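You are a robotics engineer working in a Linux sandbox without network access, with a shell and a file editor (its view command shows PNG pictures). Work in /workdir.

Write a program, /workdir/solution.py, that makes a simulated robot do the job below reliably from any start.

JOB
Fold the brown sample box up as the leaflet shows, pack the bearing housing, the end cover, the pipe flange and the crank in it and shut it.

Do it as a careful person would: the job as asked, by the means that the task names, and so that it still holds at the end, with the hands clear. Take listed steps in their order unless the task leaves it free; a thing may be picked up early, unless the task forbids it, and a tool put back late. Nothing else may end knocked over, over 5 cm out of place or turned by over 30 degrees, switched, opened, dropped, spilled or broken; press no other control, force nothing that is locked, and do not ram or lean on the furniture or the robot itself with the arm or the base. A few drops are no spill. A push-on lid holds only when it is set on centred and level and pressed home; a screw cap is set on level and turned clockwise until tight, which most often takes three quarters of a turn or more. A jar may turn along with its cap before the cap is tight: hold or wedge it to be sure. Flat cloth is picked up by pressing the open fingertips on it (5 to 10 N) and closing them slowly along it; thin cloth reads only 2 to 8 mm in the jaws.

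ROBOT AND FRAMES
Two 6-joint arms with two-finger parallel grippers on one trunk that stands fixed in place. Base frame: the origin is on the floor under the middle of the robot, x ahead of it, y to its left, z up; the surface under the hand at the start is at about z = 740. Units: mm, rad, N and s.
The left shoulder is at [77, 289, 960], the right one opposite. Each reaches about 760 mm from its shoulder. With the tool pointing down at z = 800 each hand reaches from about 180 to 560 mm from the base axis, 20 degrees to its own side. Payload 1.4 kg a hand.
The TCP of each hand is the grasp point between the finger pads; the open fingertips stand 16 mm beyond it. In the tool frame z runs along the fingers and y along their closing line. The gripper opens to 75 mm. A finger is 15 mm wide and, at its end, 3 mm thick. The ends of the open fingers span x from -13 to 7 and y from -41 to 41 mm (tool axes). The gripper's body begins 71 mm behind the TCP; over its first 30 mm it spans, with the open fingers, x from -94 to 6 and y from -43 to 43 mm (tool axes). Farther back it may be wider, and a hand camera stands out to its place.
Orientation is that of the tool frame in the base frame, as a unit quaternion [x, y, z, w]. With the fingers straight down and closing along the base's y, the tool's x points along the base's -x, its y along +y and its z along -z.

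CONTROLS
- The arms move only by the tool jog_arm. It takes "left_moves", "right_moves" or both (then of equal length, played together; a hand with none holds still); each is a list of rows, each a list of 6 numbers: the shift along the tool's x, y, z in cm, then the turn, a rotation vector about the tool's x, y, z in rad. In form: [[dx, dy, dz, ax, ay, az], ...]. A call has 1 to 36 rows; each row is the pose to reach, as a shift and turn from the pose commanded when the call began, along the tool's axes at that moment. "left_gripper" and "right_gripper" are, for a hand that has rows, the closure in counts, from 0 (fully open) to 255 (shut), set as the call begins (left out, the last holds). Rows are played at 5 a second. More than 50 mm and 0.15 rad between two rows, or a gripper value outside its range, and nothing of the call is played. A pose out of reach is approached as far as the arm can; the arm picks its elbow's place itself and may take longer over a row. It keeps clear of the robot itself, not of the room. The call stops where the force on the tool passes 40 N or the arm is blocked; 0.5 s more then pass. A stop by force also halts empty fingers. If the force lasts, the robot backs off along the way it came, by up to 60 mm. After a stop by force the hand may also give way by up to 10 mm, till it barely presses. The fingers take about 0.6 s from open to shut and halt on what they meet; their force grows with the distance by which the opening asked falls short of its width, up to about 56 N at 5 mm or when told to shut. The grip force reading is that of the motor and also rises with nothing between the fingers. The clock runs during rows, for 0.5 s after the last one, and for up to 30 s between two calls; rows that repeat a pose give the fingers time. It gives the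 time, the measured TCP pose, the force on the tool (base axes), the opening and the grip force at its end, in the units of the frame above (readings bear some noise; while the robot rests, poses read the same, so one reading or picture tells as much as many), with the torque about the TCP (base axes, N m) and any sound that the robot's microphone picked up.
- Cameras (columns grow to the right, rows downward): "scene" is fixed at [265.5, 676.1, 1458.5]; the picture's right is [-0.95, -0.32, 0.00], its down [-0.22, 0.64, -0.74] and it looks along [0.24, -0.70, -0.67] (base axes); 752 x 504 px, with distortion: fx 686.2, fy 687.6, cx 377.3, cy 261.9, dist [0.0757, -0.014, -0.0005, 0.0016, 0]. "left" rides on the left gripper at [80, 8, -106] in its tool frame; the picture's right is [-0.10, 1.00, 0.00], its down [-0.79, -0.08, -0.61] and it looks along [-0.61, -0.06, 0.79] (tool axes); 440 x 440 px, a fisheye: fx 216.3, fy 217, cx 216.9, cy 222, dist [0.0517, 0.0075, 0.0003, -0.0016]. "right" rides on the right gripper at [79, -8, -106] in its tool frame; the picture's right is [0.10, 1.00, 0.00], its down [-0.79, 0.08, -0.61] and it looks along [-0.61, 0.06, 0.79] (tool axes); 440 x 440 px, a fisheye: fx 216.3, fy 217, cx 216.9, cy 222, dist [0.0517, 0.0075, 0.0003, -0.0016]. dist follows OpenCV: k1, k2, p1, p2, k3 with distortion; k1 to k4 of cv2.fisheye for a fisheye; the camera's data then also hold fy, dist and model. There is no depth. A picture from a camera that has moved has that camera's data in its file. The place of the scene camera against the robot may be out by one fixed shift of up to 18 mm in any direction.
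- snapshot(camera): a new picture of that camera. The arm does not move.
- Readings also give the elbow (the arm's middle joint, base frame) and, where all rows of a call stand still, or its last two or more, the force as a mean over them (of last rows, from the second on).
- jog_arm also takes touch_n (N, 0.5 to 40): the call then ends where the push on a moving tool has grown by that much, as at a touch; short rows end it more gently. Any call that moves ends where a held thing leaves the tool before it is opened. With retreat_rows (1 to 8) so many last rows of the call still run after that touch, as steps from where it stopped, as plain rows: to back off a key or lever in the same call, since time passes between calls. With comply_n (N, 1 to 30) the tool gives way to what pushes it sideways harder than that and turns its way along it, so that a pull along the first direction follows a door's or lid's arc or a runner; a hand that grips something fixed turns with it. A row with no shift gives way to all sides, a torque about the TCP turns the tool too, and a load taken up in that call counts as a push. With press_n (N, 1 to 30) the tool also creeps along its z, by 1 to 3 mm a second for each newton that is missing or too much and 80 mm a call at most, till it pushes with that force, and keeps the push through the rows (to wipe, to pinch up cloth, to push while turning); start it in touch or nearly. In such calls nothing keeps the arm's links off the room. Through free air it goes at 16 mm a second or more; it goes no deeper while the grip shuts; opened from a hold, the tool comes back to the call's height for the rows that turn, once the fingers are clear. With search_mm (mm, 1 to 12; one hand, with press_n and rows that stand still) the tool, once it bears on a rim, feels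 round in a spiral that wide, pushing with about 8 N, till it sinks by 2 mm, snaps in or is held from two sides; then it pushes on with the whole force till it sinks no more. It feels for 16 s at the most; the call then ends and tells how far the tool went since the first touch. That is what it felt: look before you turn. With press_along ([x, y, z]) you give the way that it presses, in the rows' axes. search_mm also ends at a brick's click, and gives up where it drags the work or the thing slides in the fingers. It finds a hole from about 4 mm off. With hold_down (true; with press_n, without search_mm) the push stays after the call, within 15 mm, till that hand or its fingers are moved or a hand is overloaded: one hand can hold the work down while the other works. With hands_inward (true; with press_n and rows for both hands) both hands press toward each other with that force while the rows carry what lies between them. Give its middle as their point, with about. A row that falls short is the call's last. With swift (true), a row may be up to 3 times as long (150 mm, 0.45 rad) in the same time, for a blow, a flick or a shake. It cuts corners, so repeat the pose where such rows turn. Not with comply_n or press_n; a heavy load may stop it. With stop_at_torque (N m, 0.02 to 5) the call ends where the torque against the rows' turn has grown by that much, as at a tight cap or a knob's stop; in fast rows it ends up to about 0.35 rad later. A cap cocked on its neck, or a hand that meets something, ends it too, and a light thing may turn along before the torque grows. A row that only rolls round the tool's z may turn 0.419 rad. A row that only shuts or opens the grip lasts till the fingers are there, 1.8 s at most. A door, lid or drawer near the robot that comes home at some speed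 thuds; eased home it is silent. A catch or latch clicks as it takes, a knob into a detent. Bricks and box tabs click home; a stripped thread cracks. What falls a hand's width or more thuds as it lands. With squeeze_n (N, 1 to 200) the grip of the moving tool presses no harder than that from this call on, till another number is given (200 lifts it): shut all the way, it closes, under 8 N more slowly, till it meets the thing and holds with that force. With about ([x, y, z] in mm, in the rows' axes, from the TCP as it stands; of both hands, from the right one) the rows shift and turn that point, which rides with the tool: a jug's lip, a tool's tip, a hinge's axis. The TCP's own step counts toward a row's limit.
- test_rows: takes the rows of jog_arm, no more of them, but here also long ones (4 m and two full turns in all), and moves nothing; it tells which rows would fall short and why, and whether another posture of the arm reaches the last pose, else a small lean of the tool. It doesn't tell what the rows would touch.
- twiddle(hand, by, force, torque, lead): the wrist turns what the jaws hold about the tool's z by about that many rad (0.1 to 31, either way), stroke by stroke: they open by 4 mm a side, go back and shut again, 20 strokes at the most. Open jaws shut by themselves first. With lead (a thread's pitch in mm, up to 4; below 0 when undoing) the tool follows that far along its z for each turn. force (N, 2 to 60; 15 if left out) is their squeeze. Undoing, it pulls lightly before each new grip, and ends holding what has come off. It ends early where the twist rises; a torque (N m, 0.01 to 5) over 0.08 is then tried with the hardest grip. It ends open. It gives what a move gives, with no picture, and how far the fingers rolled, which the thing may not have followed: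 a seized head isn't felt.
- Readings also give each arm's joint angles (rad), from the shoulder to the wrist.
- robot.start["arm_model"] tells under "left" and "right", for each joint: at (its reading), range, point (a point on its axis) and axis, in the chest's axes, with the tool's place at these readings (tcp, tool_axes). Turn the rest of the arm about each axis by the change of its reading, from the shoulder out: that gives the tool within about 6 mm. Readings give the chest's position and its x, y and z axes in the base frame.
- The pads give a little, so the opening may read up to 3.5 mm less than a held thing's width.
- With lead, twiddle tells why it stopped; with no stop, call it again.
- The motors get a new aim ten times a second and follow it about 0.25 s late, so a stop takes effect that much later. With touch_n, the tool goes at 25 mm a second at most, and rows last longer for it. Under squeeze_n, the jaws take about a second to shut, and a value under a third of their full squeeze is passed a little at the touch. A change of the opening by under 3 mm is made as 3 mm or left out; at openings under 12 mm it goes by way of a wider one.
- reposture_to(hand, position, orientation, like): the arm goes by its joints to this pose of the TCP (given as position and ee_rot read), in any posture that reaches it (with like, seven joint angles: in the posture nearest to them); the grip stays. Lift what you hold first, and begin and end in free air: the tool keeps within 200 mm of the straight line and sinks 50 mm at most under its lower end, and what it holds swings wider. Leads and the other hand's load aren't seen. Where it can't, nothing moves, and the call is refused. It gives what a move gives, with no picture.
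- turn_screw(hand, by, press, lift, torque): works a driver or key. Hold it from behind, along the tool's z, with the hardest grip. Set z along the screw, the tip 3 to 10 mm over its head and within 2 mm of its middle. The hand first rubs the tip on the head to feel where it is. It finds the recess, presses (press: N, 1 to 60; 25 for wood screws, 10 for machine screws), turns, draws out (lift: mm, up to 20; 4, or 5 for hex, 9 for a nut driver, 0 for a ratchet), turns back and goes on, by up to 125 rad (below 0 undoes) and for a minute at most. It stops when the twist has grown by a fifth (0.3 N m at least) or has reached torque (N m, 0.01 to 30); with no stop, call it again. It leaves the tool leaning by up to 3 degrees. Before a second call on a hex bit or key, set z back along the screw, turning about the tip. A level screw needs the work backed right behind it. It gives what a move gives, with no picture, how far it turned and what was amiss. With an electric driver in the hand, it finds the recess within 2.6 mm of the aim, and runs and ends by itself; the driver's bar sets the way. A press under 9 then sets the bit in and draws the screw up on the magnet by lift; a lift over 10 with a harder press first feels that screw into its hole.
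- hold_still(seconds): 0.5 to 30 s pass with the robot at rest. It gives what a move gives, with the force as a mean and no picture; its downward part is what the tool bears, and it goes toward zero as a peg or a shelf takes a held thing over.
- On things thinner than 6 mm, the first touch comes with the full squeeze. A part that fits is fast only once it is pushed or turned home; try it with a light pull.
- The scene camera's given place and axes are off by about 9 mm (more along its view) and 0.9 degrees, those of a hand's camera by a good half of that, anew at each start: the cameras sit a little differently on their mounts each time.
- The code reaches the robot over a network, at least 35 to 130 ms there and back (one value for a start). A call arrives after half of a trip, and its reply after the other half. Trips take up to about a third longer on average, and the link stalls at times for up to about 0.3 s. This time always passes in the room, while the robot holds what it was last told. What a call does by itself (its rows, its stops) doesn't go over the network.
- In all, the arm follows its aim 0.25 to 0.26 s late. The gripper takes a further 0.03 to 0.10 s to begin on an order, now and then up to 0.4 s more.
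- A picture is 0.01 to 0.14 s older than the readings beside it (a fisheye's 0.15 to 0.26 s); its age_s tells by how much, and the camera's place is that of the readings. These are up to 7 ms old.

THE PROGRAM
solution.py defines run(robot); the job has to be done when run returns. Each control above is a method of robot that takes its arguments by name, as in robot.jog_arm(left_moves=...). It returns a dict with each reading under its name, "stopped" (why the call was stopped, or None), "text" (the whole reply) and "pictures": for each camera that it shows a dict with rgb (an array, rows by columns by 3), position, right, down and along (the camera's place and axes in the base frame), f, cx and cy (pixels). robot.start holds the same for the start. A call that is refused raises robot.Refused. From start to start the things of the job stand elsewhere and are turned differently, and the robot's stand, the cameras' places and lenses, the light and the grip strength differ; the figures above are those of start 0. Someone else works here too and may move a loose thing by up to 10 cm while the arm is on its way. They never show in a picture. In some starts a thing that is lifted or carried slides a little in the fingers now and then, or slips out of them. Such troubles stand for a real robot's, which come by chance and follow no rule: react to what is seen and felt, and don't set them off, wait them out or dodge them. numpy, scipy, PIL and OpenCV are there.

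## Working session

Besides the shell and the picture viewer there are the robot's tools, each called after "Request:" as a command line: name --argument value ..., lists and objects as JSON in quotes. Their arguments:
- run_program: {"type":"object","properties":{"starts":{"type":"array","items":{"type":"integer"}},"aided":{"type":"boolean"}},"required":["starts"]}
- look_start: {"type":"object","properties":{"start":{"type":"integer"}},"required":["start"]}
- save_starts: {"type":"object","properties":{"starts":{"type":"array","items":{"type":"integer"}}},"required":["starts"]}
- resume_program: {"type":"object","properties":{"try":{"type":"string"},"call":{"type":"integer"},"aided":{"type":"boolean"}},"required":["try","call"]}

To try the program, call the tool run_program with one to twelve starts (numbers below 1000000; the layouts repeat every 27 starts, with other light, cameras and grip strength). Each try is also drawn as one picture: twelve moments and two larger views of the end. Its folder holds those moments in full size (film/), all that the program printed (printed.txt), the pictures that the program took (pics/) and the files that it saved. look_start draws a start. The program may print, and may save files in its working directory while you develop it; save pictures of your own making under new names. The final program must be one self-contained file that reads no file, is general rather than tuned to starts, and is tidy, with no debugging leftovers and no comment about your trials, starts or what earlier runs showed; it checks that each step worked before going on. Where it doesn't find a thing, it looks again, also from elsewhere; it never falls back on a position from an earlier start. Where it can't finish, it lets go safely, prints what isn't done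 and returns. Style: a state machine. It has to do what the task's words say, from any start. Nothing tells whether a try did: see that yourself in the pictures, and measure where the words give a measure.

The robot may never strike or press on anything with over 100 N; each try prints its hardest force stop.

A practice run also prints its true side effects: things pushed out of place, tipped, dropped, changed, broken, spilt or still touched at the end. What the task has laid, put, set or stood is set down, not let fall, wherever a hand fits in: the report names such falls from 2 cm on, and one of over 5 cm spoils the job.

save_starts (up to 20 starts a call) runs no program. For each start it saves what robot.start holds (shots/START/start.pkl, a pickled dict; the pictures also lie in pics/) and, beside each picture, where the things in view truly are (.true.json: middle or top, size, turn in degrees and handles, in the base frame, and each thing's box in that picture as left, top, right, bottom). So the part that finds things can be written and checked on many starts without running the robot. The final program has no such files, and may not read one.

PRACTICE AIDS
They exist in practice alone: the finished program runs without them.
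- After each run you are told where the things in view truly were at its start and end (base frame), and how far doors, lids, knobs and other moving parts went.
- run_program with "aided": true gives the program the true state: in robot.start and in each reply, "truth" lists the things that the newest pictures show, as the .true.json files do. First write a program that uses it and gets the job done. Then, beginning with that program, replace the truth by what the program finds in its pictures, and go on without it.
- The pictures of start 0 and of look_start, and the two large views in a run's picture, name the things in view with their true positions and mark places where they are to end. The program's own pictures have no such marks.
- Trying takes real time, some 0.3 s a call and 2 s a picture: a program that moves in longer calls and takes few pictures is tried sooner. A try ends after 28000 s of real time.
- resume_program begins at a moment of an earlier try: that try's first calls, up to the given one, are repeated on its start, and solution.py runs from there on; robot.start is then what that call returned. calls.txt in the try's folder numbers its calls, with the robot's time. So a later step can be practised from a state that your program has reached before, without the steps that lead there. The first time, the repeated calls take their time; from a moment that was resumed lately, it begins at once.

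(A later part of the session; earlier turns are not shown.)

Request:
run_program --starts '[3,11,0,10]' --aided true

```text
start 3: the program ran to its end; ended at 1001 s after 567 calls; force stops 0; side effects: none; picture: runs/061_start3/film.png
truly, at the start (base frame, mm): brown sample box middle [411.0, -25.0, 741.0], turned -83.0 degrees; bearing housing middle [277.0, 190.0, 751.0], turned -87.0 degrees; brown sample box inside top [413.0, -25.0, 743.0], turned -83.0 degrees; end cover middle [433.0, 278.0, 751.0], turned 3.0 degrees; pipe flange middle [459.0, -294.0, 752.0], turned -11.0 degrees; crank middle [296.0, -242.0, 751.0], turned 163.0 degrees; brown sample box right front ear middle [330.0, -153.0, 741.0], turned to 0.0 degrees (shut 90.0, open 0.0); brown sample box wall top middle [293.0, -40.0, 741.0], turned to 0.0 degrees (shut 90.0, open 0.0); brown sample box inner wall middle [271.0, -43.0, 741.0], turned to 0.0 degrees (shut 90.0, open 0.0); brown sample box front wall middle [316.0, -38.0, 741.0], turned to -0.0 degrees (shut 90.0, open 0.0); brown sample box right side middle [426.0, -140.0, 741.0], turned to 0.0 degrees (shut 90.0, open 0.0); brown sample box left front ear middle [299.0, 77.0, 741.0], turned to 0.0 degrees (shut 90.0, open 0.0); brown sample box left side middle [396.0, 90.0, 741.0], turned to 0.0 degrees (shut 90.0, open 0.0); brown sample box right back ear middle [521.0, -127.0, 741.0], turned to 0.0 degrees (shut 90.0, open 0.0); brown sample box back wall middle [507.0, -12.0, 741.0], turned to -0.0 degrees (shut 90.0, open 0.0); brown sample box left back ear middle [491.0, 102.0, 741.0], turned to 0.0 degrees (shut 90.0, open 0.0)
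truly, at the end (base frame, mm): brown sample box middle [527.0, -49.0, 741.0], turned 72.0 degrees; bearing housing middle [389.0, 380.0, 751.0], turned -13.0 degrees; brown sample box inside top [526.0, -49.0, 743.0], turned 72.0 degrees; end cover middle [486.0, 379.0, 751.0], turned -42.0 degrees; pipe flange middle [479.0, -394.0, 752.0], turned 93.0 degrees; crank middle [379.0, -394.0, 751.0], turned -137.0 degrees; brown sample box right lid wing middle [389.0, 102.0, 793.0], turned to 53.5 degrees (shut 90.0, open 0.0); brown sample box left lid wing middle [327.0, -90.0, 793.0], turned to 51.6 degrees (shut 90.0, open 0.0); brown sample box lid flap middle [301.0, 25.0, 819.0], turned to 102.0 degrees (shut 90.0, open 0.0); brown sample box left back ear middle [434.0, -97.0, 761.0], turned to 87.3 degrees (shut 90.0, open 0.0); brown sample box left side middle [497.0, -141.0, 761.0], turned to 89.1 degrees (shut 90.0, open 0.0); brown sample box lid middle [356.0, 7.0, 781.0], turned to -0.2 degrees (shut 90.0, open 0.0); brown sample box right back ear middle [481.0, 44.0, 761.0], turned to 92.0 degrees (shut 90.0, open 0.0); brown sample box back wall middle [437.0, -20.0, 749.0], turned to 21.1 degrees (shut 90.0, open 0.0); brown sample box right side middle [557.0, 43.0, 761.0], turned to 90.1 degrees (shut 90.0, open 0.0); brown sample box wall top middle [597.0, -72.0, 781.0], turned to 79.9 degrees (shut 90.0, open 0.0)
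truly, parts that move: brown sample box right front ear turns from 90 (shut) to 0 (open) degrees: 0 at the start, -78.8 to 152 on the way, 89.5 at the end; brown sample box wall top turns from 90 (shut) to 0 (open) degrees: 0 at the start, 0 to 97.6 on the way, 79.9 at the end; brown sample box inner wall turns from 90 (shut) to 0 (open) degrees: 0 at the start, 0 to 109.5 on the way, 98.8 at the end; brown sample box front wall turns from 90 (shut) to 0 (open) degrees: -0 at the start, -0.3 to 90.7 on the way, 89.3 at the end; brown sample box right side turns from 90 (shut) to 0 (open) degrees: 0 at the start, 0 to 160.6 on the way, 90.1 at the end; brown sample box left front ear turns from 90 (shut) to 0 (open) degrees: 0 at the start, -78.9 to 152.1 on the way, 89.5 at the end; brown sample box left side turns from 90 (shut) to 0 (open) degrees: 0 at the start, 0 to 160.8 on the way, 89.1 at the end; brown sample box right back ear turns from 90 (shut) to 0 (open) degrees: 0 at the start, -78.7 to 160.3 on the way, 92 at the end
back: row 1 steps farther than a row can; nothing moved
Not done: raising the back wall, packing the parts, shutting the lid

start 11: the program ran to its end; ended at 275 s after 169 calls; force stops 0; side effects: none; picture: runs/061_start11/film.png
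truly, at the start (base frame, mm): brown sample box middle [524.0, -36.0, 741.0], turned 128.0 degrees; bearing housing middle [364.0, 204.0, 751.0], turned -173.0 degrees; brown sample box inside top [523.0, -37.0, 743.0], turned 128.0 degrees; end cover middle [513.0, 250.0, 751.0], turned 153.0 degrees; pipe flange middle [360.0, -320.0, 752.0], turned 70.0 degrees; crank middle [618.0, -213.0, 751.0], turned 160.0 degrees; brown sample box right lid wing middle [309.0, -71.0, 741.0], turned to 0.0 degrees (shut 90.0, open 0.0); brown sample box lid middle [378.0, -153.0, 741.0], turned to 0.0 degrees (shut 90.0, open 0.0); brown sample box lid flap middle [310.0, -207.0, 741.0], turned to 0.0 degrees (shut 90.0, open 0.0); brown sample box right back ear middle [378.0, -5.0, 741.0], turned to 0.0 degrees (shut 90.0, open 0.0); brown sample box back wall middle [449.0, -96.0, 741.0], turned to -0.0 degrees (shut 90.0, open 0.0); brown sample box right side middle [452.0, 55.0, 741.0], turned to 0.0 degrees (shut 90.0, open 0.0); brown sample box left lid wing middle [442.0, -238.0, 741.0], turned to 0.0 degrees (shut 90.0, open 0.0); brown sample box left back ear middle [522.0, -186.0, 741.0], turned to 0.0 degrees (shut 90.0, open 0.0); brown sample box right front ear middle [529.0, 115.0, 741.0], turned to 0.0 degrees (shut 90.0, open 0.0); brown sample box left side middle [597.0, -127.0, 741.0], turned to 0.0 degrees (shut 90.0, open 0.0)
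truly, at the end (base frame, mm): brown sample box middle [422.0, -3.0, 742.0], turned 96.0 degrees; bearing housing middle [379.0, 389.0, 751.0], turned -85.0 degrees; brown sample box inside top [420.0, -3.0, 743.0], turned 96.0 degrees; end cover middle [476.0, 391.0, 751.0], turned -133.0 degrees; pipe flange middle [383.0, -388.0, 752.0], turned 174.0 degrees; crank middle [480.0, -388.0, 751.0], turned 176.0 degrees; brown sample box left back ear middle [339.0, -128.0, 742.0], turned to 0.1 degrees (shut 90.0, open 0.0); brown sample box left lid wing middle [244.0, -129.0, 741.0], turned to 0.2 degrees (shut 90.0, open 0.0); brown sample box right back ear middle [315.0, 102.0, 742.0], turned to 0.2 degrees (shut 90.0, open 0.0); brown sample box right side middle [410.0, 112.0, 742.0], turned to 0.1 degrees (shut 90.0, open 0.0); brown sample box left side middle [434.0, -119.0, 742.0], turned to 0.1 degrees (shut 90.0, open 0.0); brown sample box right lid wing middle [222.0, 83.0, 741.0], turned to 0.1 degrees (shut 90.0, open 0.0); brown sample box right front ear middle [507.0, 122.0, 742.0], turned to 0.0 degrees (shut 90.0, open 0.0); brown sample box lid middle [236.0, -23.0, 741.0], turned to -0.3 degrees (shut 90.0, open 0.0); brown sample box back wall middle [326.0, -13.0, 742.0], turned to 0.1 degrees (shut 90.0, open 0.0); brown sample box left front ear middle [531.0, -108.0, 742.0], turned to 0.0 degrees (shut 90.0, open 0.0)
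truly, parts that move: brown sample box right lid wing turns from 90 (shut) to 0 (open) degrees: 0 at the start, 0 to 0.1 on the way, 0.1 at the end; brown sample box lid turns from 90 (shut) to 0 (open) degrees: 0 at the start, -0.3 to 0.1 on the way, -0.3 at the end; brown sample box lid flap turns from 90 (shut) to 0 (open) degrees: 0 at the start, 0 to 0 on the way, -0 at the end; brown sample box right back ear turns from 90 (shut) to 0 (open) degrees: 0 at the start, 0 to 0.2 on the way, 0.2 at the end; brown sample box back wall turns from 90 (shut) to 0 (open) degrees: -0 at the start, -0.1 to 0.1 on the way, 0.1 at the end; brown sample box right side turns from 90 (shut) to 0 (open) degrees: 0 at the start, 0 to 0.1 on the way, 0.1 at the end; brown sample box left lid wing turns from 90 (shut) to 0 (open) degrees: 0 at the start, 0 to 0.2 on the way, 0.2 at the end; brown sample box left back ear turns from 90 (shut) to 0 (open) degrees: 0 at the start, 0 to 0.1 on the way, 0.1 at the end
lay_out: the left hand can't get to [459.  13. 779.]
lay_out: the left hand can't get to [459.  13. 779.]
lay_out: the left hand can't get to [459.  13. 779.]
lay_out: the left hand can't get to [459.  13. 779.]
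lay_out: the left hand can't get to [459.  12. 779.]
lay_out: the left hand can't get to [459.  12. 779.]
lay_out: the left hand can't get to [459.  12. 779.]
lay_out: the left hand can't get to [459.  12. 779.]
Not done: laying the blank out, raising the sides, tucking the ears in, rolling the front wall in, creasing the flap, creasing the wings, raising the back wall, packing the parts, shutting the lid

start 0: the program ran to its end; ended at 902 s after 529 calls; force stops 1, the hardest at 40 N; side effects: none; picture: runs/061_start0/film.png
truly, at the start (base frame, mm): brown sample box middle [490.0, -25.0, 741.0], turned -12.0 degrees; bearing housing middle [252.0, 84.0, 751.0], turned -4.0 degrees; brown sample box inside top [491.0, -23.0, 743.0], turned -12.0 degrees; end cover middle [369.0, 235.0, 751.0], turned -147.0 degrees; pipe flange middle [335.0, -271.0, 752.0], turned 144.0 degrees; crank middle [207.0, -166.0, 751.0], turned 96.0 degrees; brown sample box left back ear middle [396.0, 92.0, 741.0], turned to 0.0 degrees (shut 90.0, open 0.0); brown sample box left front ear middle [357.0, -97.0, 741.0], turned to 0.0 degrees (shut 90.0, open 0.0); brown sample box left side middle [377.0, -2.0, 741.0], turned to 0.0 degrees (shut 90.0, open 0.0); brown sample box left lid wing middle [424.0, 182.0, 741.0], turned to 0.0 degrees (shut 90.0, open 0.0); brown sample box inner wall middle [462.0, -164.0, 741.0], turned to 0.0 degrees (shut 90.0, open 0.0); brown sample box wall top middle [466.0, -142.0, 741.0], turned to 0.0 degrees (shut 90.0, open 0.0); brown sample box front wall middle [471.0, -119.0, 741.0], turned to -0.0 degrees (shut 90.0, open 0.0); brown sample box back wall middle [510.0, 69.0, 741.0], turned to -0.0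 degrees (shut 90.0, open 0.0); brown sample box lid middle [528.0, 158.0, 741.0], turned to 0.0 degrees (shut 90.0, open 0.0); brown sample box right front ear middle [584.0, -144.0, 741.0], turned to 0.0 degrees (shut 90.0, open 0.0)
truly, at the end (base frame, mm): brown sample box middle [381.0, -76.0, 742.0], turned 0.0 degrees; bearing housing middle [378.0, 389.0, 751.0], turned 56.0 degrees; brown sample box inside top [381.0, -74.0, 743.0], turned 0.0 degrees; end cover middle [479.0, 387.0, 751.0], turned -87.0 degrees; pipe flange middle [374.0, -385.0, 752.0], turned 173.0 degrees; crank middle [475.0, -383.0, 751.0], turned 141.0 degrees; brown sample box left front ear middle [309.0, -150.0, 760.0], turned to 88.3 degrees (shut 90.0, open 0.0); brown sample box left side middle [285.0, -76.0, 761.0], turned to 92.3 degrees (shut 90.0, open 0.0); brown sample box inner wall middle [381.0, -178.0, 797.0], turned to 33.4 degrees (shut 90.0, open 0.0); brown sample box wall top middle [381.0, -178.0, 775.0], turned to 9.2 degrees (shut 90.0, open 0.0); brown sample box front wall middle [381.0, -165.0, 757.0], turned to 52.2 degrees (shut 90.0, open 0.0); brown sample box left back ear middle [307.0, -2.0, 760.0], turned to 88.5 degrees (shut 90.0, open 0.0); brown sample box right front ear middle [452.0, -150.0, 760.0], turned to 88.3 degrees (shut 90.0, open 0.0); brown sample box back wall middle [381.0, 20.0, 742.0], turned to -0.0 degrees (shut 90.0, open 0.0); brown sample box right side middle [476.0, -76.0, 761.0], turned to 92.3 degrees (shut 90.0, open 0.0); brown sample box right back ear middle [454.0, -4.0, 760.0], turned to 92.7 degrees (shut 90.0, open 0.0)
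truly, parts that move: brown sample box left back ear turns from 90 (shut) to 0 (open) degrees: 0 at the start, -77.8 to 154.3 on the way, 88.5 at the end; brown sample box left front ear turns from 90 (shut) to 0 (open) degrees: 0 at the start, -77.9 to 151.1 on the way, 88.3 at the end; brown sample box left side turns from 90 (shut) to 0 (open) degrees: 0 at the start, 0 to 160.3 on the way, 92.3 at the end; brown sample box left lid wing turns from 90 (shut) to 0 (open) degrees: 0 at the start, 0 to 0.4 on the way, 0.3 at the end; brown sample box inner wall turns from 90 (shut) to 0 (open) degrees: 0 at the start, 0 to 141.2 on the way, 33.4 at the end; brown sample box wall top turns from 90 (shut) to 0 (open) degrees: 0 at the start, -4 to 58.9 on the way, 9.2 at the end; brown sample box front wall turns from 90 (shut) to 0 (open) degrees: -0 at the start, -0.7 to 90.9 on the way, 52.2 at the end; brown sample box back wall turns from 90 (shut) to 0 (open) degrees: -0 at the start, -0.1 to 6.8 on the way, -0 at the end
sides: row 6 (row 6: joint 4 at its end (1 is at the shoulder); short by 11.0 mm and 0.0 rad)
front: row 1 steps farther than a row can; nothing moved

start 10: the program ran to its end; ended at 199 s after 140 calls; force stops 0; side effects: none; picture: runs/061_start10/film.png
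truly, at the start (base frame, mm): brown sample box middle [296.0, 13.0, 741.0], turned -103.0 degrees; bearing housing middle [321.0, 202.0, 751.0], turned 97.0 degrees; brown sample box inside top [297.0, 12.0, 743.0], turned -103.0 degrees; end cover middle [512.0, 142.0, 751.0], turned -148.0 degrees; pipe flange middle [265.0, -215.0, 752.0], turned 106.0 degrees; crank middle [358.0, -235.0, 751.0], turned -43.0 degrees; brown sample box left side middle [321.0, 126.0, 741.0], turned to 0.0 degrees (shut 90.0, open 0.0); brown sample box right back ear middle [363.0, -121.0, 741.0], turned to 0.0 degrees (shut 90.0, open 0.0); brown sample box left front ear middle [226.0, 147.0, 741.0], turned to 0.0 degrees (shut 90.0, open 0.0); brown sample box left back ear middle [414.0, 105.0, 741.0], turned to 0.0 degrees (shut 90.0, open 0.0); brown sample box right lid wing middle [457.0, -133.0, 741.0], turned to 0.0 degrees (shut 90.0, open 0.0); brown sample box right side middle [270.0, -101.0, 741.0], turned to 0.0 degrees (shut 90.0, open 0.0); brown sample box front wall middle [202.0, 34.0, 741.0], turned to -0.0 degrees (shut 90.0, open 0.0); brown sample box back wall middle [389.0, -8.0, 741.0], turned to -0.0 degrees (shut 90.0, open 0.0); brown sample box wall top middle [179.0, 39.0, 741.0], turned to -0.0 degrees (shut 90.0, open 0.0); brown sample box inner wall middle [157.0, 44.0, 741.0], turned to -0.0 degrees (shut 90.0, open 0.0)
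truly, at the end (base frame, mm): brown sample box middle [296.0, 13.0, 742.0], turned -103.0 degrees; bearing housing middle [321.0, 202.0, 751.0], turned 97.0 degrees; brown sample box inside top [297.0, 12.0, 743.0], turned -103.0 degrees; end cover middle [512.0, 142.0, 751.0], turned -148.0 degrees; pipe flange middle [201.0, -180.0, 752.0], turned 108.0 degrees; crank middle [402.0, -389.0, 751.0], turned 47.0 degrees; brown sample box left side middle [321.0, 126.0, 742.0], turned to 0.1 degrees (shut 90.0, open 0.0); brown sample box left front ear middle [226.0, 147.0, 742.0], turned to -0.0 degrees (shut 90.0, open 0.0); brown sample box right back ear middle [363.0, -121.0, 742.0], turned to 0.0 degrees (shut 90.0, open 0.0); brown sample box right side middle [270.0, -101.0, 742.0], turned to 0.0 degrees (shut 90.0, open 0.0); brown sample box left back ear middle [414.0, 105.0, 742.0], turned to 0.1 degrees (shut 90.0, open 0.0); brown sample box right lid wing middle [457.0, -133.0, 742.0], turned to 0.1 degrees (shut 90.0, open 0.0); brown sample box right front ear middle [175.0, -79.0, 742.0], turned to -0.0 degrees (shut 90.0, open 0.0); brown sample box left lid wing middle [504.0, 75.0, 742.0], turned to 0.0 degrees (shut 90.0, open 0.0); brown sample box front wall middle [202.0, 34.0, 742.0], turned to -0.0 degrees (shut 90.0, open 0.0); brown sample box wall top middle [179.0, 39.0, 742.0], turned to -0.0 degrees (shut 90.0, open 0.0)
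truly, parts that move: brown sample box left side turns from 90 (shut) to 0 (open) degrees: 0 at the start, 0 to 0.1 on the way, 0.1 at the end; brown sample box right back ear turns from 90 (shut) to 0 (open) degrees: 0 at the start, 0 to 0 on the way, 0 at the end; brown sample box left front ear turns from 90 (shut) to 0 (open) degrees: 0 at the start, 0 to 0 on the way, -0 at the end; brown sample box left back ear turns from 90 (shut) to 0 (open) degrees: 0 at the start, 0 to 0.1 on the way, 0.1 at the end; brown sample box right lid wing turns from 90 (shut) to 0 (open) degrees: 0 at the start, 0 to 0.1 on the way, 0.1 at the end; brown sample box right side turns from 90 (shut) to 0 (open) degrees: 0 at the start, 0 to 0 on the way, 0 at the end; brown sample box front wall turns from 90 (shut) to 0 (open) degrees: -0 at the start, -0 to -0 on the way, -0 at the end; brown sample box back wall turns from 90 (shut) to 0 (open) degrees: -0 at the start, -0 to -0 on the way, -0 at the end
clear: the pipe flange isn't in the fingers
clear: the pipe flange is out of reach
clear: the pipe flange is out of reach
clear: the pipe flange is out of reach
clear: the pipe flange is out of reach
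clear: the pipe flange is out of reach
clear: the pipe flange is out of reach
clear: the pipe flange is out of reach
clear: the pipe flange is out of reach
clear: the pipe flange is out of reach
clear: the pipe flange is out of reach
Not done: making room, laying the blank out, raising the sides, tucking the ears in, rolling the front wall in, creasing the flap, creasing the wings, raising the back wall, packing the parts, shutting the lid
```

```bash
cd /workdir && ls && ls src && wc -l src/*.py && cat all.sh d.sh && ls -d */ | head -50
```

```text
__pycache__
all.sh
cam0.py
d.sh
dev.py
ed.py
fit0.py
geo0.py
geo1.py
kin0.py
kin1.py
kin2.py
last.sh
lg.py
mk.sh
mock.py
mockall.sh
mont.py
pics
runs
shots
solution.py
src
st0.py
st1.py
st2.py
start0
stiff.py
t_body.py
t_crop.py
t_ear.py
t_flat.py
t_parts.py
t_parts2.py
t_pick.py
tr.py
v
a_core.py
b_box.py
c_ops.py
c_ops_r52.txt
d_see.py
e0.py
e1.py
e1_r52.txt
e2.py
e_cal.py
f_parts.py
g_eyes.py
h_job.py
x_cal.py
x_dev.py
x_lib.py
   377 src/a_core.py
   101 src/b_box.py
   407 src/c_ops.py
   280 src/d_see.py
     5 src/e0.py
    39 src/e1.py
    45 src/e2.py
    42 src/e_cal.py
    95 src/f_parts.py
   122 src/g_eyes.py
   347 src/h_job.py
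    21 src/x_cal.py
   122 src/x_dev.py
    64 src/x_lib.py
  2067 total
#!/bin/bash
# usage: all.sh 'python lines'
cd /workdir; echo "$1" > src/e0.py; ./mk.sh a_core.py b_box.py c_ops.py d_see.py e_cal.py f_parts.py g_eyes.py h_job.py x_dev.py e0.py
#!/bin/bash
# d.sh run_start from-pattern nlines
f=$(ls -d /workdir/runs/$1*|head -1)/dbg.txt
grep -v "measure wide=False" $f | sed -n "/$2/,\$p" | head -${3:-60} | cut -c1-${4:-150}
__pycache__/
pics/
runs/
shots/
src/
start0/
v/
```

```bash
cd /workdir && cat src/a_core.py src/b_box.py
```

```text
"""Folds the brown sample box as its leaflet shows, packs four parts in it and shuts it.

Lengths are in mm; angles are in degrees unless they belong to a joint. Poses are 4x4 matrices.
"""
import itertools
import re

import cv2
import numpy as np
from scipy import ndimage, optimize
from scipy.spatial.transform import Rotation

SIDES = ("left", "right")
STIFFNESS = np.array([80.0, 80, 80, 10, 10, 10])    # N m/rad, from the shoulder to the wrist
FRICTION = np.array([0.5, 0.8, 0.8, 0.1, 0.1, 0.1])  # N m
TIP = np.array([0.0, 0, 16])                        # the end of the shut fingers, in the tool's frame
WRIST = np.array([-44.0, 0, -167])                  # where the last two joints' axes meet
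BODY = np.array([(x, y, -86.0) for x in (-94, 6) for y in (-43, 43)])    # the corners of the gripper's body
CAMERA = np.array([80.0, 0, -106])
TRUNK_X, TRUNK_Z = 184.0, 915.0                     # the hands keep beyond or above the beam that the arms stand on
SPAN = 75.0                                         # the widest opening
TABLE = 740.0


class Trouble(Exception):
    """A step did not work out."""


# ---------------------------------------------------------------- geometry

def vec(*values):
    return np.array(values, float)


def unit(v):
    v = np.asarray(v, float)
    return v / np.linalg.norm(v, axis=-1, keepdims=True)


def sind(a):
    return np.sin(np.radians(a))


def cosd(a):
    return np.cos(np.radians(a))


def wrap(a, period=360.0):
    return (a + period / 2) % period - period / 2


def exp_rot(v):
    return cv2.Rodrigues(np.asarray(v, float))[0]


def log_rot(r):
    w = vec(r[2, 1] - r[1, 2], r[0, 2] - r[2, 0], r[1, 0] - r[0, 1]) / 2
    s, c = np.linalg.norm(w), (np.trace(r) - 1) / 2
    if c < -0.99:
        return Rotation.from_matrix(r).as_rotvec()
    return w * (np.arctan2(s, c) / s if s > 1e-9 else 1.0)


def turn(axis, degrees):
    return exp_rot(unit(axis) * np.radians(degrees))


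def rot_x(a):
    return turn((1, 0, 0), a)


def rot_y(a):
    return turn((0, 1, 0), a)


def rot_z(a):
    return turn((0, 0, 1), a)


def pose(position=(0, 0, 0), rotation=None):
    t = np.eye(4)
    t[:3, 3] = position
    if rotation is not None:
        t[:3, :3] = rotation
    return t


def nudge(x):
    """The pose of a shift (mm) and a rotation vector (degrees)."""
    return pose(x[:3], exp_rot(np.radians(x[3:6])))


def inverse(t):
    return pose(-t[:3, :3].T @ t[:3, 3], t[:3, :3].T)


def apply(t, points):
    return np.asarray(points, float) @ t[:3, :3].T + t[:3, 3]


def shifted(t, shift):
    return pose(t[:3, 3] + shift, t[:3, :3])


def orthonormal(r):
    u, _, v = np.linalg.svd(r)
    return u @ v


def blend(a, b, s):
    r = a[:3, :3] @ exp_rot(s * log_rot(a[:3, :3].T @ b[:3, :3]))
    return pose(a[:3, 3] + s * (b[:3, 3] - a[:3, 3]), r)


def gap(a, b):
    """Distance (mm) and angle (degrees) between two poses."""
    return (np.linalg.norm(a[:3, 3] - b[:3, 3]),
            np.degrees(np.linalg.norm(log_rot(a[:3, :3].T @ b[:3, :3]))))


def heading(v):
    return np.degrees(np.arctan2(v[1], v[0]))


def pointing_down(facing):
    """Tool axes with the fingers down and the camera's side toward the given heading."""
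    return rot_z(facing) @ np.diag([1.0, -1.0, -1.0])


def clearance(a, b):
    """The room between the bodies of two grippers, seen from above."""
    first, second = apply(a, BODY)[:, :2], apply(b, BODY)[:, :2]
    axes = unit([t[:2, i] * sign for t in (a, b) for i in (0, 1) for sign in (1, -1)]).T
    return ((first @ axes).min(axis=0) - (second @ axes).max(axis=0)).max()


# ---------------------------------------------------------------- arms

class Chain:
    """The nominal kinematics of one arm."""

    def __init__(self, model, chest):
        used = [i for i, axis in enumerate(model["axis"]) if np.any(axis)]
        self.used = used
        self.at = np.array(model["at"])[used]
        self.low, self.high = np.array(model["range"])[used].T
        self.axes = unit(np.array(model["axis"])[used])
        self.points = np.array(model["point"])[used] + chest
        self.tool = pose(np.add(model["tcp"], chest), orthonormal(np.transpose(model["tool_axes"])))
        self.shoulder = self.points[0]

    def frames(self, q):
        """The tool's pose with each joint's axis and a point on it."""
        r, t = np.eye(3), np.zeros(3)
        axes, points = np.empty((6, 3)), np.empty((6, 3))
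        for i in range(6):
            axes[i], points[i] = r @ self.axes[i], r @ self.points[i] + t
            r = r @ exp_rot(self.axes[i] * (q[i] - self.at[i]))
            t = points[i] - r @ self.points[i]
        return pose(t, r) @ self.tool, axes, points

    def forward(self, q):
        return self.frames(q)[0]

    def jacobian(self, q):
        tool, axes, points = self.frames(q)
        return tool, np.vstack([np.cross(axes, tool[:3, 3] - points).T, axes.T])

    def guess(self, target):
        """Rough joint angles for a pose with the fingers more or less down."""
        def bearings(tool):
            wrist = apply(tool, WRIST) - self.shoulder
            return heading(wrist), wrap(heading(tool[:3, 0]) - heading(-wrist))
        q = self.at.copy()
        q[1:5] = 0.7, 1.4, 1.0, np.pi / 2
        swing, roll = np.radians(np.subtract(bearings(target), bearings(self.tool)))
        q[0] += swing * np.sign(self.axes[0, 2])
        q[5] += roll * np.sign(self.axes[5, 2])
        return q

    def solve(self, target, seed):
        """Joint angles for a pose, near the seed and regardless of limits; None if too far."""
        q = np.array(seed, float)
        for _ in range(40):
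            tool, jac = self.jacobian(q)
            error = np.r_[target[:3, 3] - tool[:3, 3], 200 * log_rot(target[:3, :3] @ tool[:3, :3].T)]
            if np.abs(error).max() < 0.02:
                return q
            jac[3:] *= 200
            step = np.linalg.solve(jac.T @ jac + 4 * np.eye(6), jac.T @ error)
            q += step * min(1.0, 0.5 / np.abs(step).max())
        return None

    def margin(self, q):
        return -1.0 if q is None else float(np.minimum(q - self.low, self.high - q).min())


class Hand:
    """One arm: its readings, what it was last told, and how far its readings are off."""

    def __init__(self, name, start):
        self.name = name
        self.sign = 1 if name == "left" else -1
        self.chain = Chain(start["arm_model"][name], np.array(start["chest position"]))
        self.offsets = np.zeros(6)
        self.shift = np.zeros(3)
        self.mount = np.eye(4)
        self.backlash = np.zeros(6)
        self.closure = 0
        self.load = None
        self.q = None
        self.travel = np.zeros(6)
        self.read(start)
        self.sent, self.sent_q = self.reading.copy(), self.q.copy()

    def read(self, reply):
        name = self.name
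        self.reading = pose(reply[name + "_position"], Rotation.from_quat(reply[name + "_ee_rot"]).as_matrix())
        q = np.array(reply[name + "_joint angles"])[self.chain.used]
        if self.q is not None:
            self.travel = np.clip(self.travel + (q - self.q) / 0.004, -1, 1)
        self.q = q
        self.width = reply[name + "_gripper_width"]
        self.force = np.array(reply.get(name + "_mean force", reply[name + "_contact_force"]))

    def true_pose(self, q):
        return shifted(self.chain.forward(q + self.offsets), self.shift)

    @property
    def pose(self):
        """Where the tool is."""
        return self.true_pose(self.q)

    @property
    def aim(self):
        """Where the tool would be if nothing held it back."""
        return self.true_pose(self.sent_q)

    def joints_for(self, target, seed=None):
        seed = self.chain.guess(target) if seed is None else seed + self.offsets
        q = self.chain.solve(shifted(target, -self.shift), seed)
        return None if q is None else q - self.offsets

    def ease(self, targets):
        """How far (rad) the joints stay from their limits at all of these poses; less if the trunk is close."""
        least = np.inf
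        for target in targets:
            q = self.joints_for(target)
            if q is None:
                return -1.0
            x, _, z = apply(self.chain.forward(q), [*BODY, CAMERA]).T
            room = np.maximum(x - TRUNK_X + (0, 0, 0, 0, 15), z - TRUNK_Z - (15, 15, 15, 15, 0)).min()
            least = min(least, self.chain.margin(q), room / 50)
        return least

    def above(self, target, height):
        """Joint angles for the fingertips over a pose, as near to a height above the table as the arm gets."""
        for rise in [*np.arange(TABLE + height - apply(target, TIP)[2], 0, -10), 0]:
            q = self.joints_for(shifted(target, (0, 0, rise)))
            if self.chain.margin(q) > 0.02:
                return q
        return None

    def stance(self, x, y, height, facing=180.0, about_x=0.0, about_y=0.0):
        """A pose by its fingertips' place and its camera's heading; the right hand mirrors the left."""
        r = rot_x(self.sign * about_x) @ rot_y(about_y) @ pointing_down(self.sign * facing)
        return pose(vec(x, self.sign * y, TABLE + height) - r @ TIP, r)

    def lever(self, q, point):
        """Joint torques (N m) for each newton that a point of the tool exerts."""
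        tool, axes, points = self.chain.frames(q + self.offsets)
        return np.cross(axes, apply(tool, point) - points) / 1000

    def pressing(self, target, force, point=TIP):
        """The aim that makes the soft joints exert a force while the tool is at the target."""
        q = self.joints_for(target)
        if q is None:
            raise Trouble(f"the {self.name} hand can't reach {target[:3, 3].round()}")
        return self.true_pose(q + self.lever(q, point) @ force / STIFFNESS)

    def push(self, point=TIP):
        """The force that a point of the tool exerts, told by how far the joints give."""
        torque = STIFFNESS * (self.sent_q - self.q)
        return np.linalg.lstsq(self.lever(self.q, point) / FRICTION[:, None], torque / FRICTION, rcond=None)[0]


class Rig:
    """Moves the hands through true poses."""

    def __init__(self, robot):
        self.robot = robot
        self.hands = {name: Hand(name, robot.start) for name in SIDES}
        self.left, self.right = self.hands["left"], self.hands["right"]
        self.headroom = 100.0
        self.heard = ""

    def call(self, control, **arguments):
        reply = getattr(self.robot, control)(**arguments)
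        if "clock" in reply:
            for hand in self.hands.values():
                hand.read(reply)
        self.heard += str(reply.get("heard", ""))
        return reply

    def other(self, hand):
        return self.right if hand is self.left else self.left

    def reposture(self, hand, target):
        q = hand.joints_for(target)
        hand.sent, hand.sent_q = hand.chain.forward(q), q
        self.call("reposture_to", hand=hand.name, position=hand.sent[:3, 3].tolist(),
                  orientation=Rotation.from_matrix(hand.sent[:3, :3]).as_quat().tolist())

    def approach(self, hand, target, clear_of=None, **options):
        """Takes a hand to its work while the other one makes room for it, or for a later pose of it."""
        other, targets = self.other(hand), {hand: target}
        room = float(np.clip(other.sign * (target if clear_of is None else clear_of)[1, 3] + 340, 200, 450))
        if other.sign * other.aim[1, 3] < room - 10:
            targets[other] = other.stance(310, room, 160)
        self.travel(targets, **options)

    def travel(self, targets, height=None, **options):
        """Takes hands to their targets by way of a height above the table, swinging the joints."""
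        paths, height = {}, height or self.headroom
        for hand, target in targets.items():
            first, last = hand.above(hand.aim, height), hand.above(target, height)
            if last is None:
                raise Trouble(f"the {hand.name} hand can't get to {target[:3, 3].round()}")
            paths[hand] = hand.sent_q if first is None else first, last
        count = max(int(np.abs(last - first).max() / 0.13) + 2 for first, last in paths.values())
        for hand, (first, last) in paths.items():
            raised = (hand.above(hand.true_pose(q), height) for q in np.linspace(first, last, count))
            paths[hand] = [hand.true_pose(q) for q in raised if q is not None] + [targets[hand]]
        self.move(paths, step=45, turn_step=8.3, **options)

    def move(self, paths, step=30.0, turn_step=7.0, rest=0, grip=None, **options):
        """Plays the hands' lists of poses together; step is the longest way of one row."""
        paths = {h: [h.aim] + ([p] if isinstance(p, np.ndarray) else list(p)) for h, p in paths.items()}
        count = max(map(len, paths.values()))
        paths = {h: p + p[-1:] * (count - len(p)) for h, p in paths.items()}
        rows = {h: [h.sent_q] for h in paths}
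        for i in range(1, count):
            spans = np.array([gap(p[i - 1], p[i]) for p in paths.values()]) / (step, turn_step)
            parts = int(np.ceil(spans.max() - 1e-2))
            for hand, path in paths.items():
                for k in range(1, parts + 1):
                    target = blend(path[i - 1], path[i], k / parts)
                    q = hand.joints_for(target, rows[hand][-1])
                    if hand.chain.margin(q) < 0.005:
                        raise Trouble(f"the {hand.name} hand can't reach {target[:3, 3].round()}")
                    rows[hand].append(q)
        rows = {h: (r[1:] or r) + r[-1:] * rest for h, r in rows.items()}
        for hand, opening in (grip or {}).items():
            hand.closure = int(np.clip(round(255 * (1 - opening / SPAN)), 0, 255))
        for first in range(0, max(map(len, rows.values())), 36):
            self.play({h: r[first:first + 36] for h, r in rows.items()}, options)

    def play(self, rows, options):
        arguments = dict(options)
        for hand, joints in rows.items():
            poses = [hand.chain.forward(q) for q in joints]
            steps = [inverse(hand.sent) @ p for p in poses]
            arguments[hand.name + "_moves"] = [np.r_[s[:3, 3] / 10, log_rot(s[:3, :3])].tolist() for s in steps]
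            arguments[hand.name + "_gripper"] = hand.closure
            hand.sent, hand.sent_q = poses[-1], joints[-1]
        reply = self.call("jog_arm", **arguments)
        stop = reply["stopped"] or next((reply[key] for key in reply if "out of reach" in key), None)
        if not stop:
            return
        row = int(re.search(r"row (\d+)|$", stop)[1] or 1)
        count = max(map(len, rows.values()))
        rest = {hand: rows.get(hand, [hand.sent_q] * count)[row - 1:] for hand in self.hands.values()}
        for hand in self.hands.values() if reply["stopped"] else rows:
            hand.sent, hand.sent_q = hand.reading.copy(), hand.q.copy()
        if "left the tool" not in stop or any(hand.load for hand in rows):
            raise Trouble(stop)
        self.play(rest, options)


# ---------------------------------------------------------------- the box

CARD = 2.8


class Panel:
    """A piece of the flat blank (x to the box's right, y toward its lid) and the crease it turns about."""

    def __init__(self, parent, outline, crease=(0, 0), inward=0, width=0.0, length=0.0):
        self.parent, self.width, self.length = parent, width, length
        self.outline = np.array(outline, float)
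        self.hinge = pose((*crease, CARD / 2), rot_z(inward))

    def mirrored(self):
        return Panel(self.parent.replace("left", "right"), self.outline[::-1] * (-1, 1),
                     self.hinge[:2, 3] * (-1, 1), 180 - heading(self.hinge[:, 0]), self.width, self.length)


def symmetric(half):
    return half + [(-x, y) for x, y in half[::-1]]


PANELS = {
    "base": Panel(None, symmetric([(96.5, -76.5), (96.5, 76.5)])),
    "left side": Panel("base", [(-96.5, -73), (-96.5, 73), (-135.3, 73), (-135.3, -73)], (-96.5, 0), 0, 38.8, 146),
    "left front ear": Panel("left side", [(-100, -73.1), (-133.7, -73.1), (-133.7, -104), (-124, -123.4),
                                          (-100, -123.4)], (-117, -73.1), 90, 50.3, 34),
    "left back ear": Panel("left side", [(-100, 73.1), (-100, 120.3), (-124, 120.3), (-133.6, 100),
                                         (-133.6, 73.1)], (-117, 73.1), -90, 47.2, 34),
    "front wall": Panel("base", symmetric([(97.7, -115.6), (97.7, -76.5)]), (0, -76.5), 90, 39.1, 195),
    "wall top": Panel("front wall", symmetric([(93.5, -122.5), (93.5, -115.6)]), (0, -115.6), 90, 6.9, 187),
    "inner wall": Panel("wall top", symmetric([(36, -159.2), (36, -162.2), (70.5, -162.2), (70.5, -159.2),
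                                               (90.7, -159.2), (90.7, -122.5)]), (0, -122.5), 90, 36.7, 181),
    "back wall": Panel("base", symmetric([(97, 76.5), (97, 115.6)]), (0, 76.5), -90, 39.1, 194),
    "lid": Panel("back wall", symmetric([(92.5, 115.6), (92.5, 258.8)]), (0, 115.6), -90, 143.2, 185),
    "left wing": Panel("lid", [(-92.1, 121.5), (-92.1, 252.5), (-123.3, 240.5), (-123.3, 157), (-115, 141),
                               (-107, 130), (-100, 124)], (-92.1, 197), 0, 31.2, 131),
    "flap": Panel("lid", symmetric([(87, 258.8), (76, 291.7)]), (0, 258.8), -90, 32.9, 174),
}
PANELS.update({name.replace("left", "right"): panel.mirrored() for name, panel in PANELS.items() if "left" in name})


def lineage(name):
    """A panel and those that it hangs on."""
    return [name] + lineage(PANELS[name].parent) if name else []


def crease_moment(angle):
    """What a new crease resists with when it is bent that far, in N mm for each mm of its length."""
    return np.interp(angle, (0, 21, 90, 180), (0, 0.55, 1.0, 1.25))


def springback(peak):
    """Where a crease comes to rest after it was bent that far."""
    return np.interp(peak, (21, 88, 180), (0, 50, 107))


class Box:
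    """Where the box lies and how far its creases are folded."""

    def __init__(self, place, angles=None):
        self.place = place
        self.angles = dict.fromkeys(PANELS, 0.0) | (angles or {})

    def bent(self, angles):
        return Box(self.place, self.angles | angles)

    def hinge(self, name):
        """The frame of a crease: x toward the parent panel, y along the crease, z off the inner face."""
        return self.frame(PANELS[name].parent) @ PANELS[name].hinge

    def leaf(self, name):
        """The crease's frame as it turns with its panel, which lies along -x."""
        return self.hinge(name) @ pose(rotation=rot_y(self.angles[name]))

    def frame(self, name):
        """Carries points of the flat blank to where this panel has them now."""
        return self.place if name == "base" else self.leaf(name) @ inverse(PANELS[name].hinge)

    def point(self, x, y, z=0.0):
        return apply(self.place, (x, y, z))

    def corners(self, name):
        return apply(self.frame(name), np.insert(PANELS[name].outline, 2, CARD, axis=1))

    def extent(self):
        """The greatest x, y and z of any of its corners."""
        return np.vstack([self.corners(name) for name in PANELS]).max(axis=0)

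    def edge_height(self, name):
        """How far a panel's free edge has risen."""
        return apply(self.leaf(name), (-PANELS[name].width, 0, 0))[2] - TABLE - CARD / 2

    def glide(self, target, pivot, limit):
        """Places along a slide to the target that turns about a pivot and keeps the box short of x = limit."""
        middle = pose((*pivot, 0))
        places = [blend(self.place @ middle, target @ middle, s) @ inverse(middle) for s in np.linspace(0, 1, 13)]
        excess = [max(Box(place, self.angles).extent()[0] - limit, 0) for place in places]
        return [self.place] + [shifted(place, (-e, 0, 0)) for place, e in zip(places[1:], excess[1:])]
```

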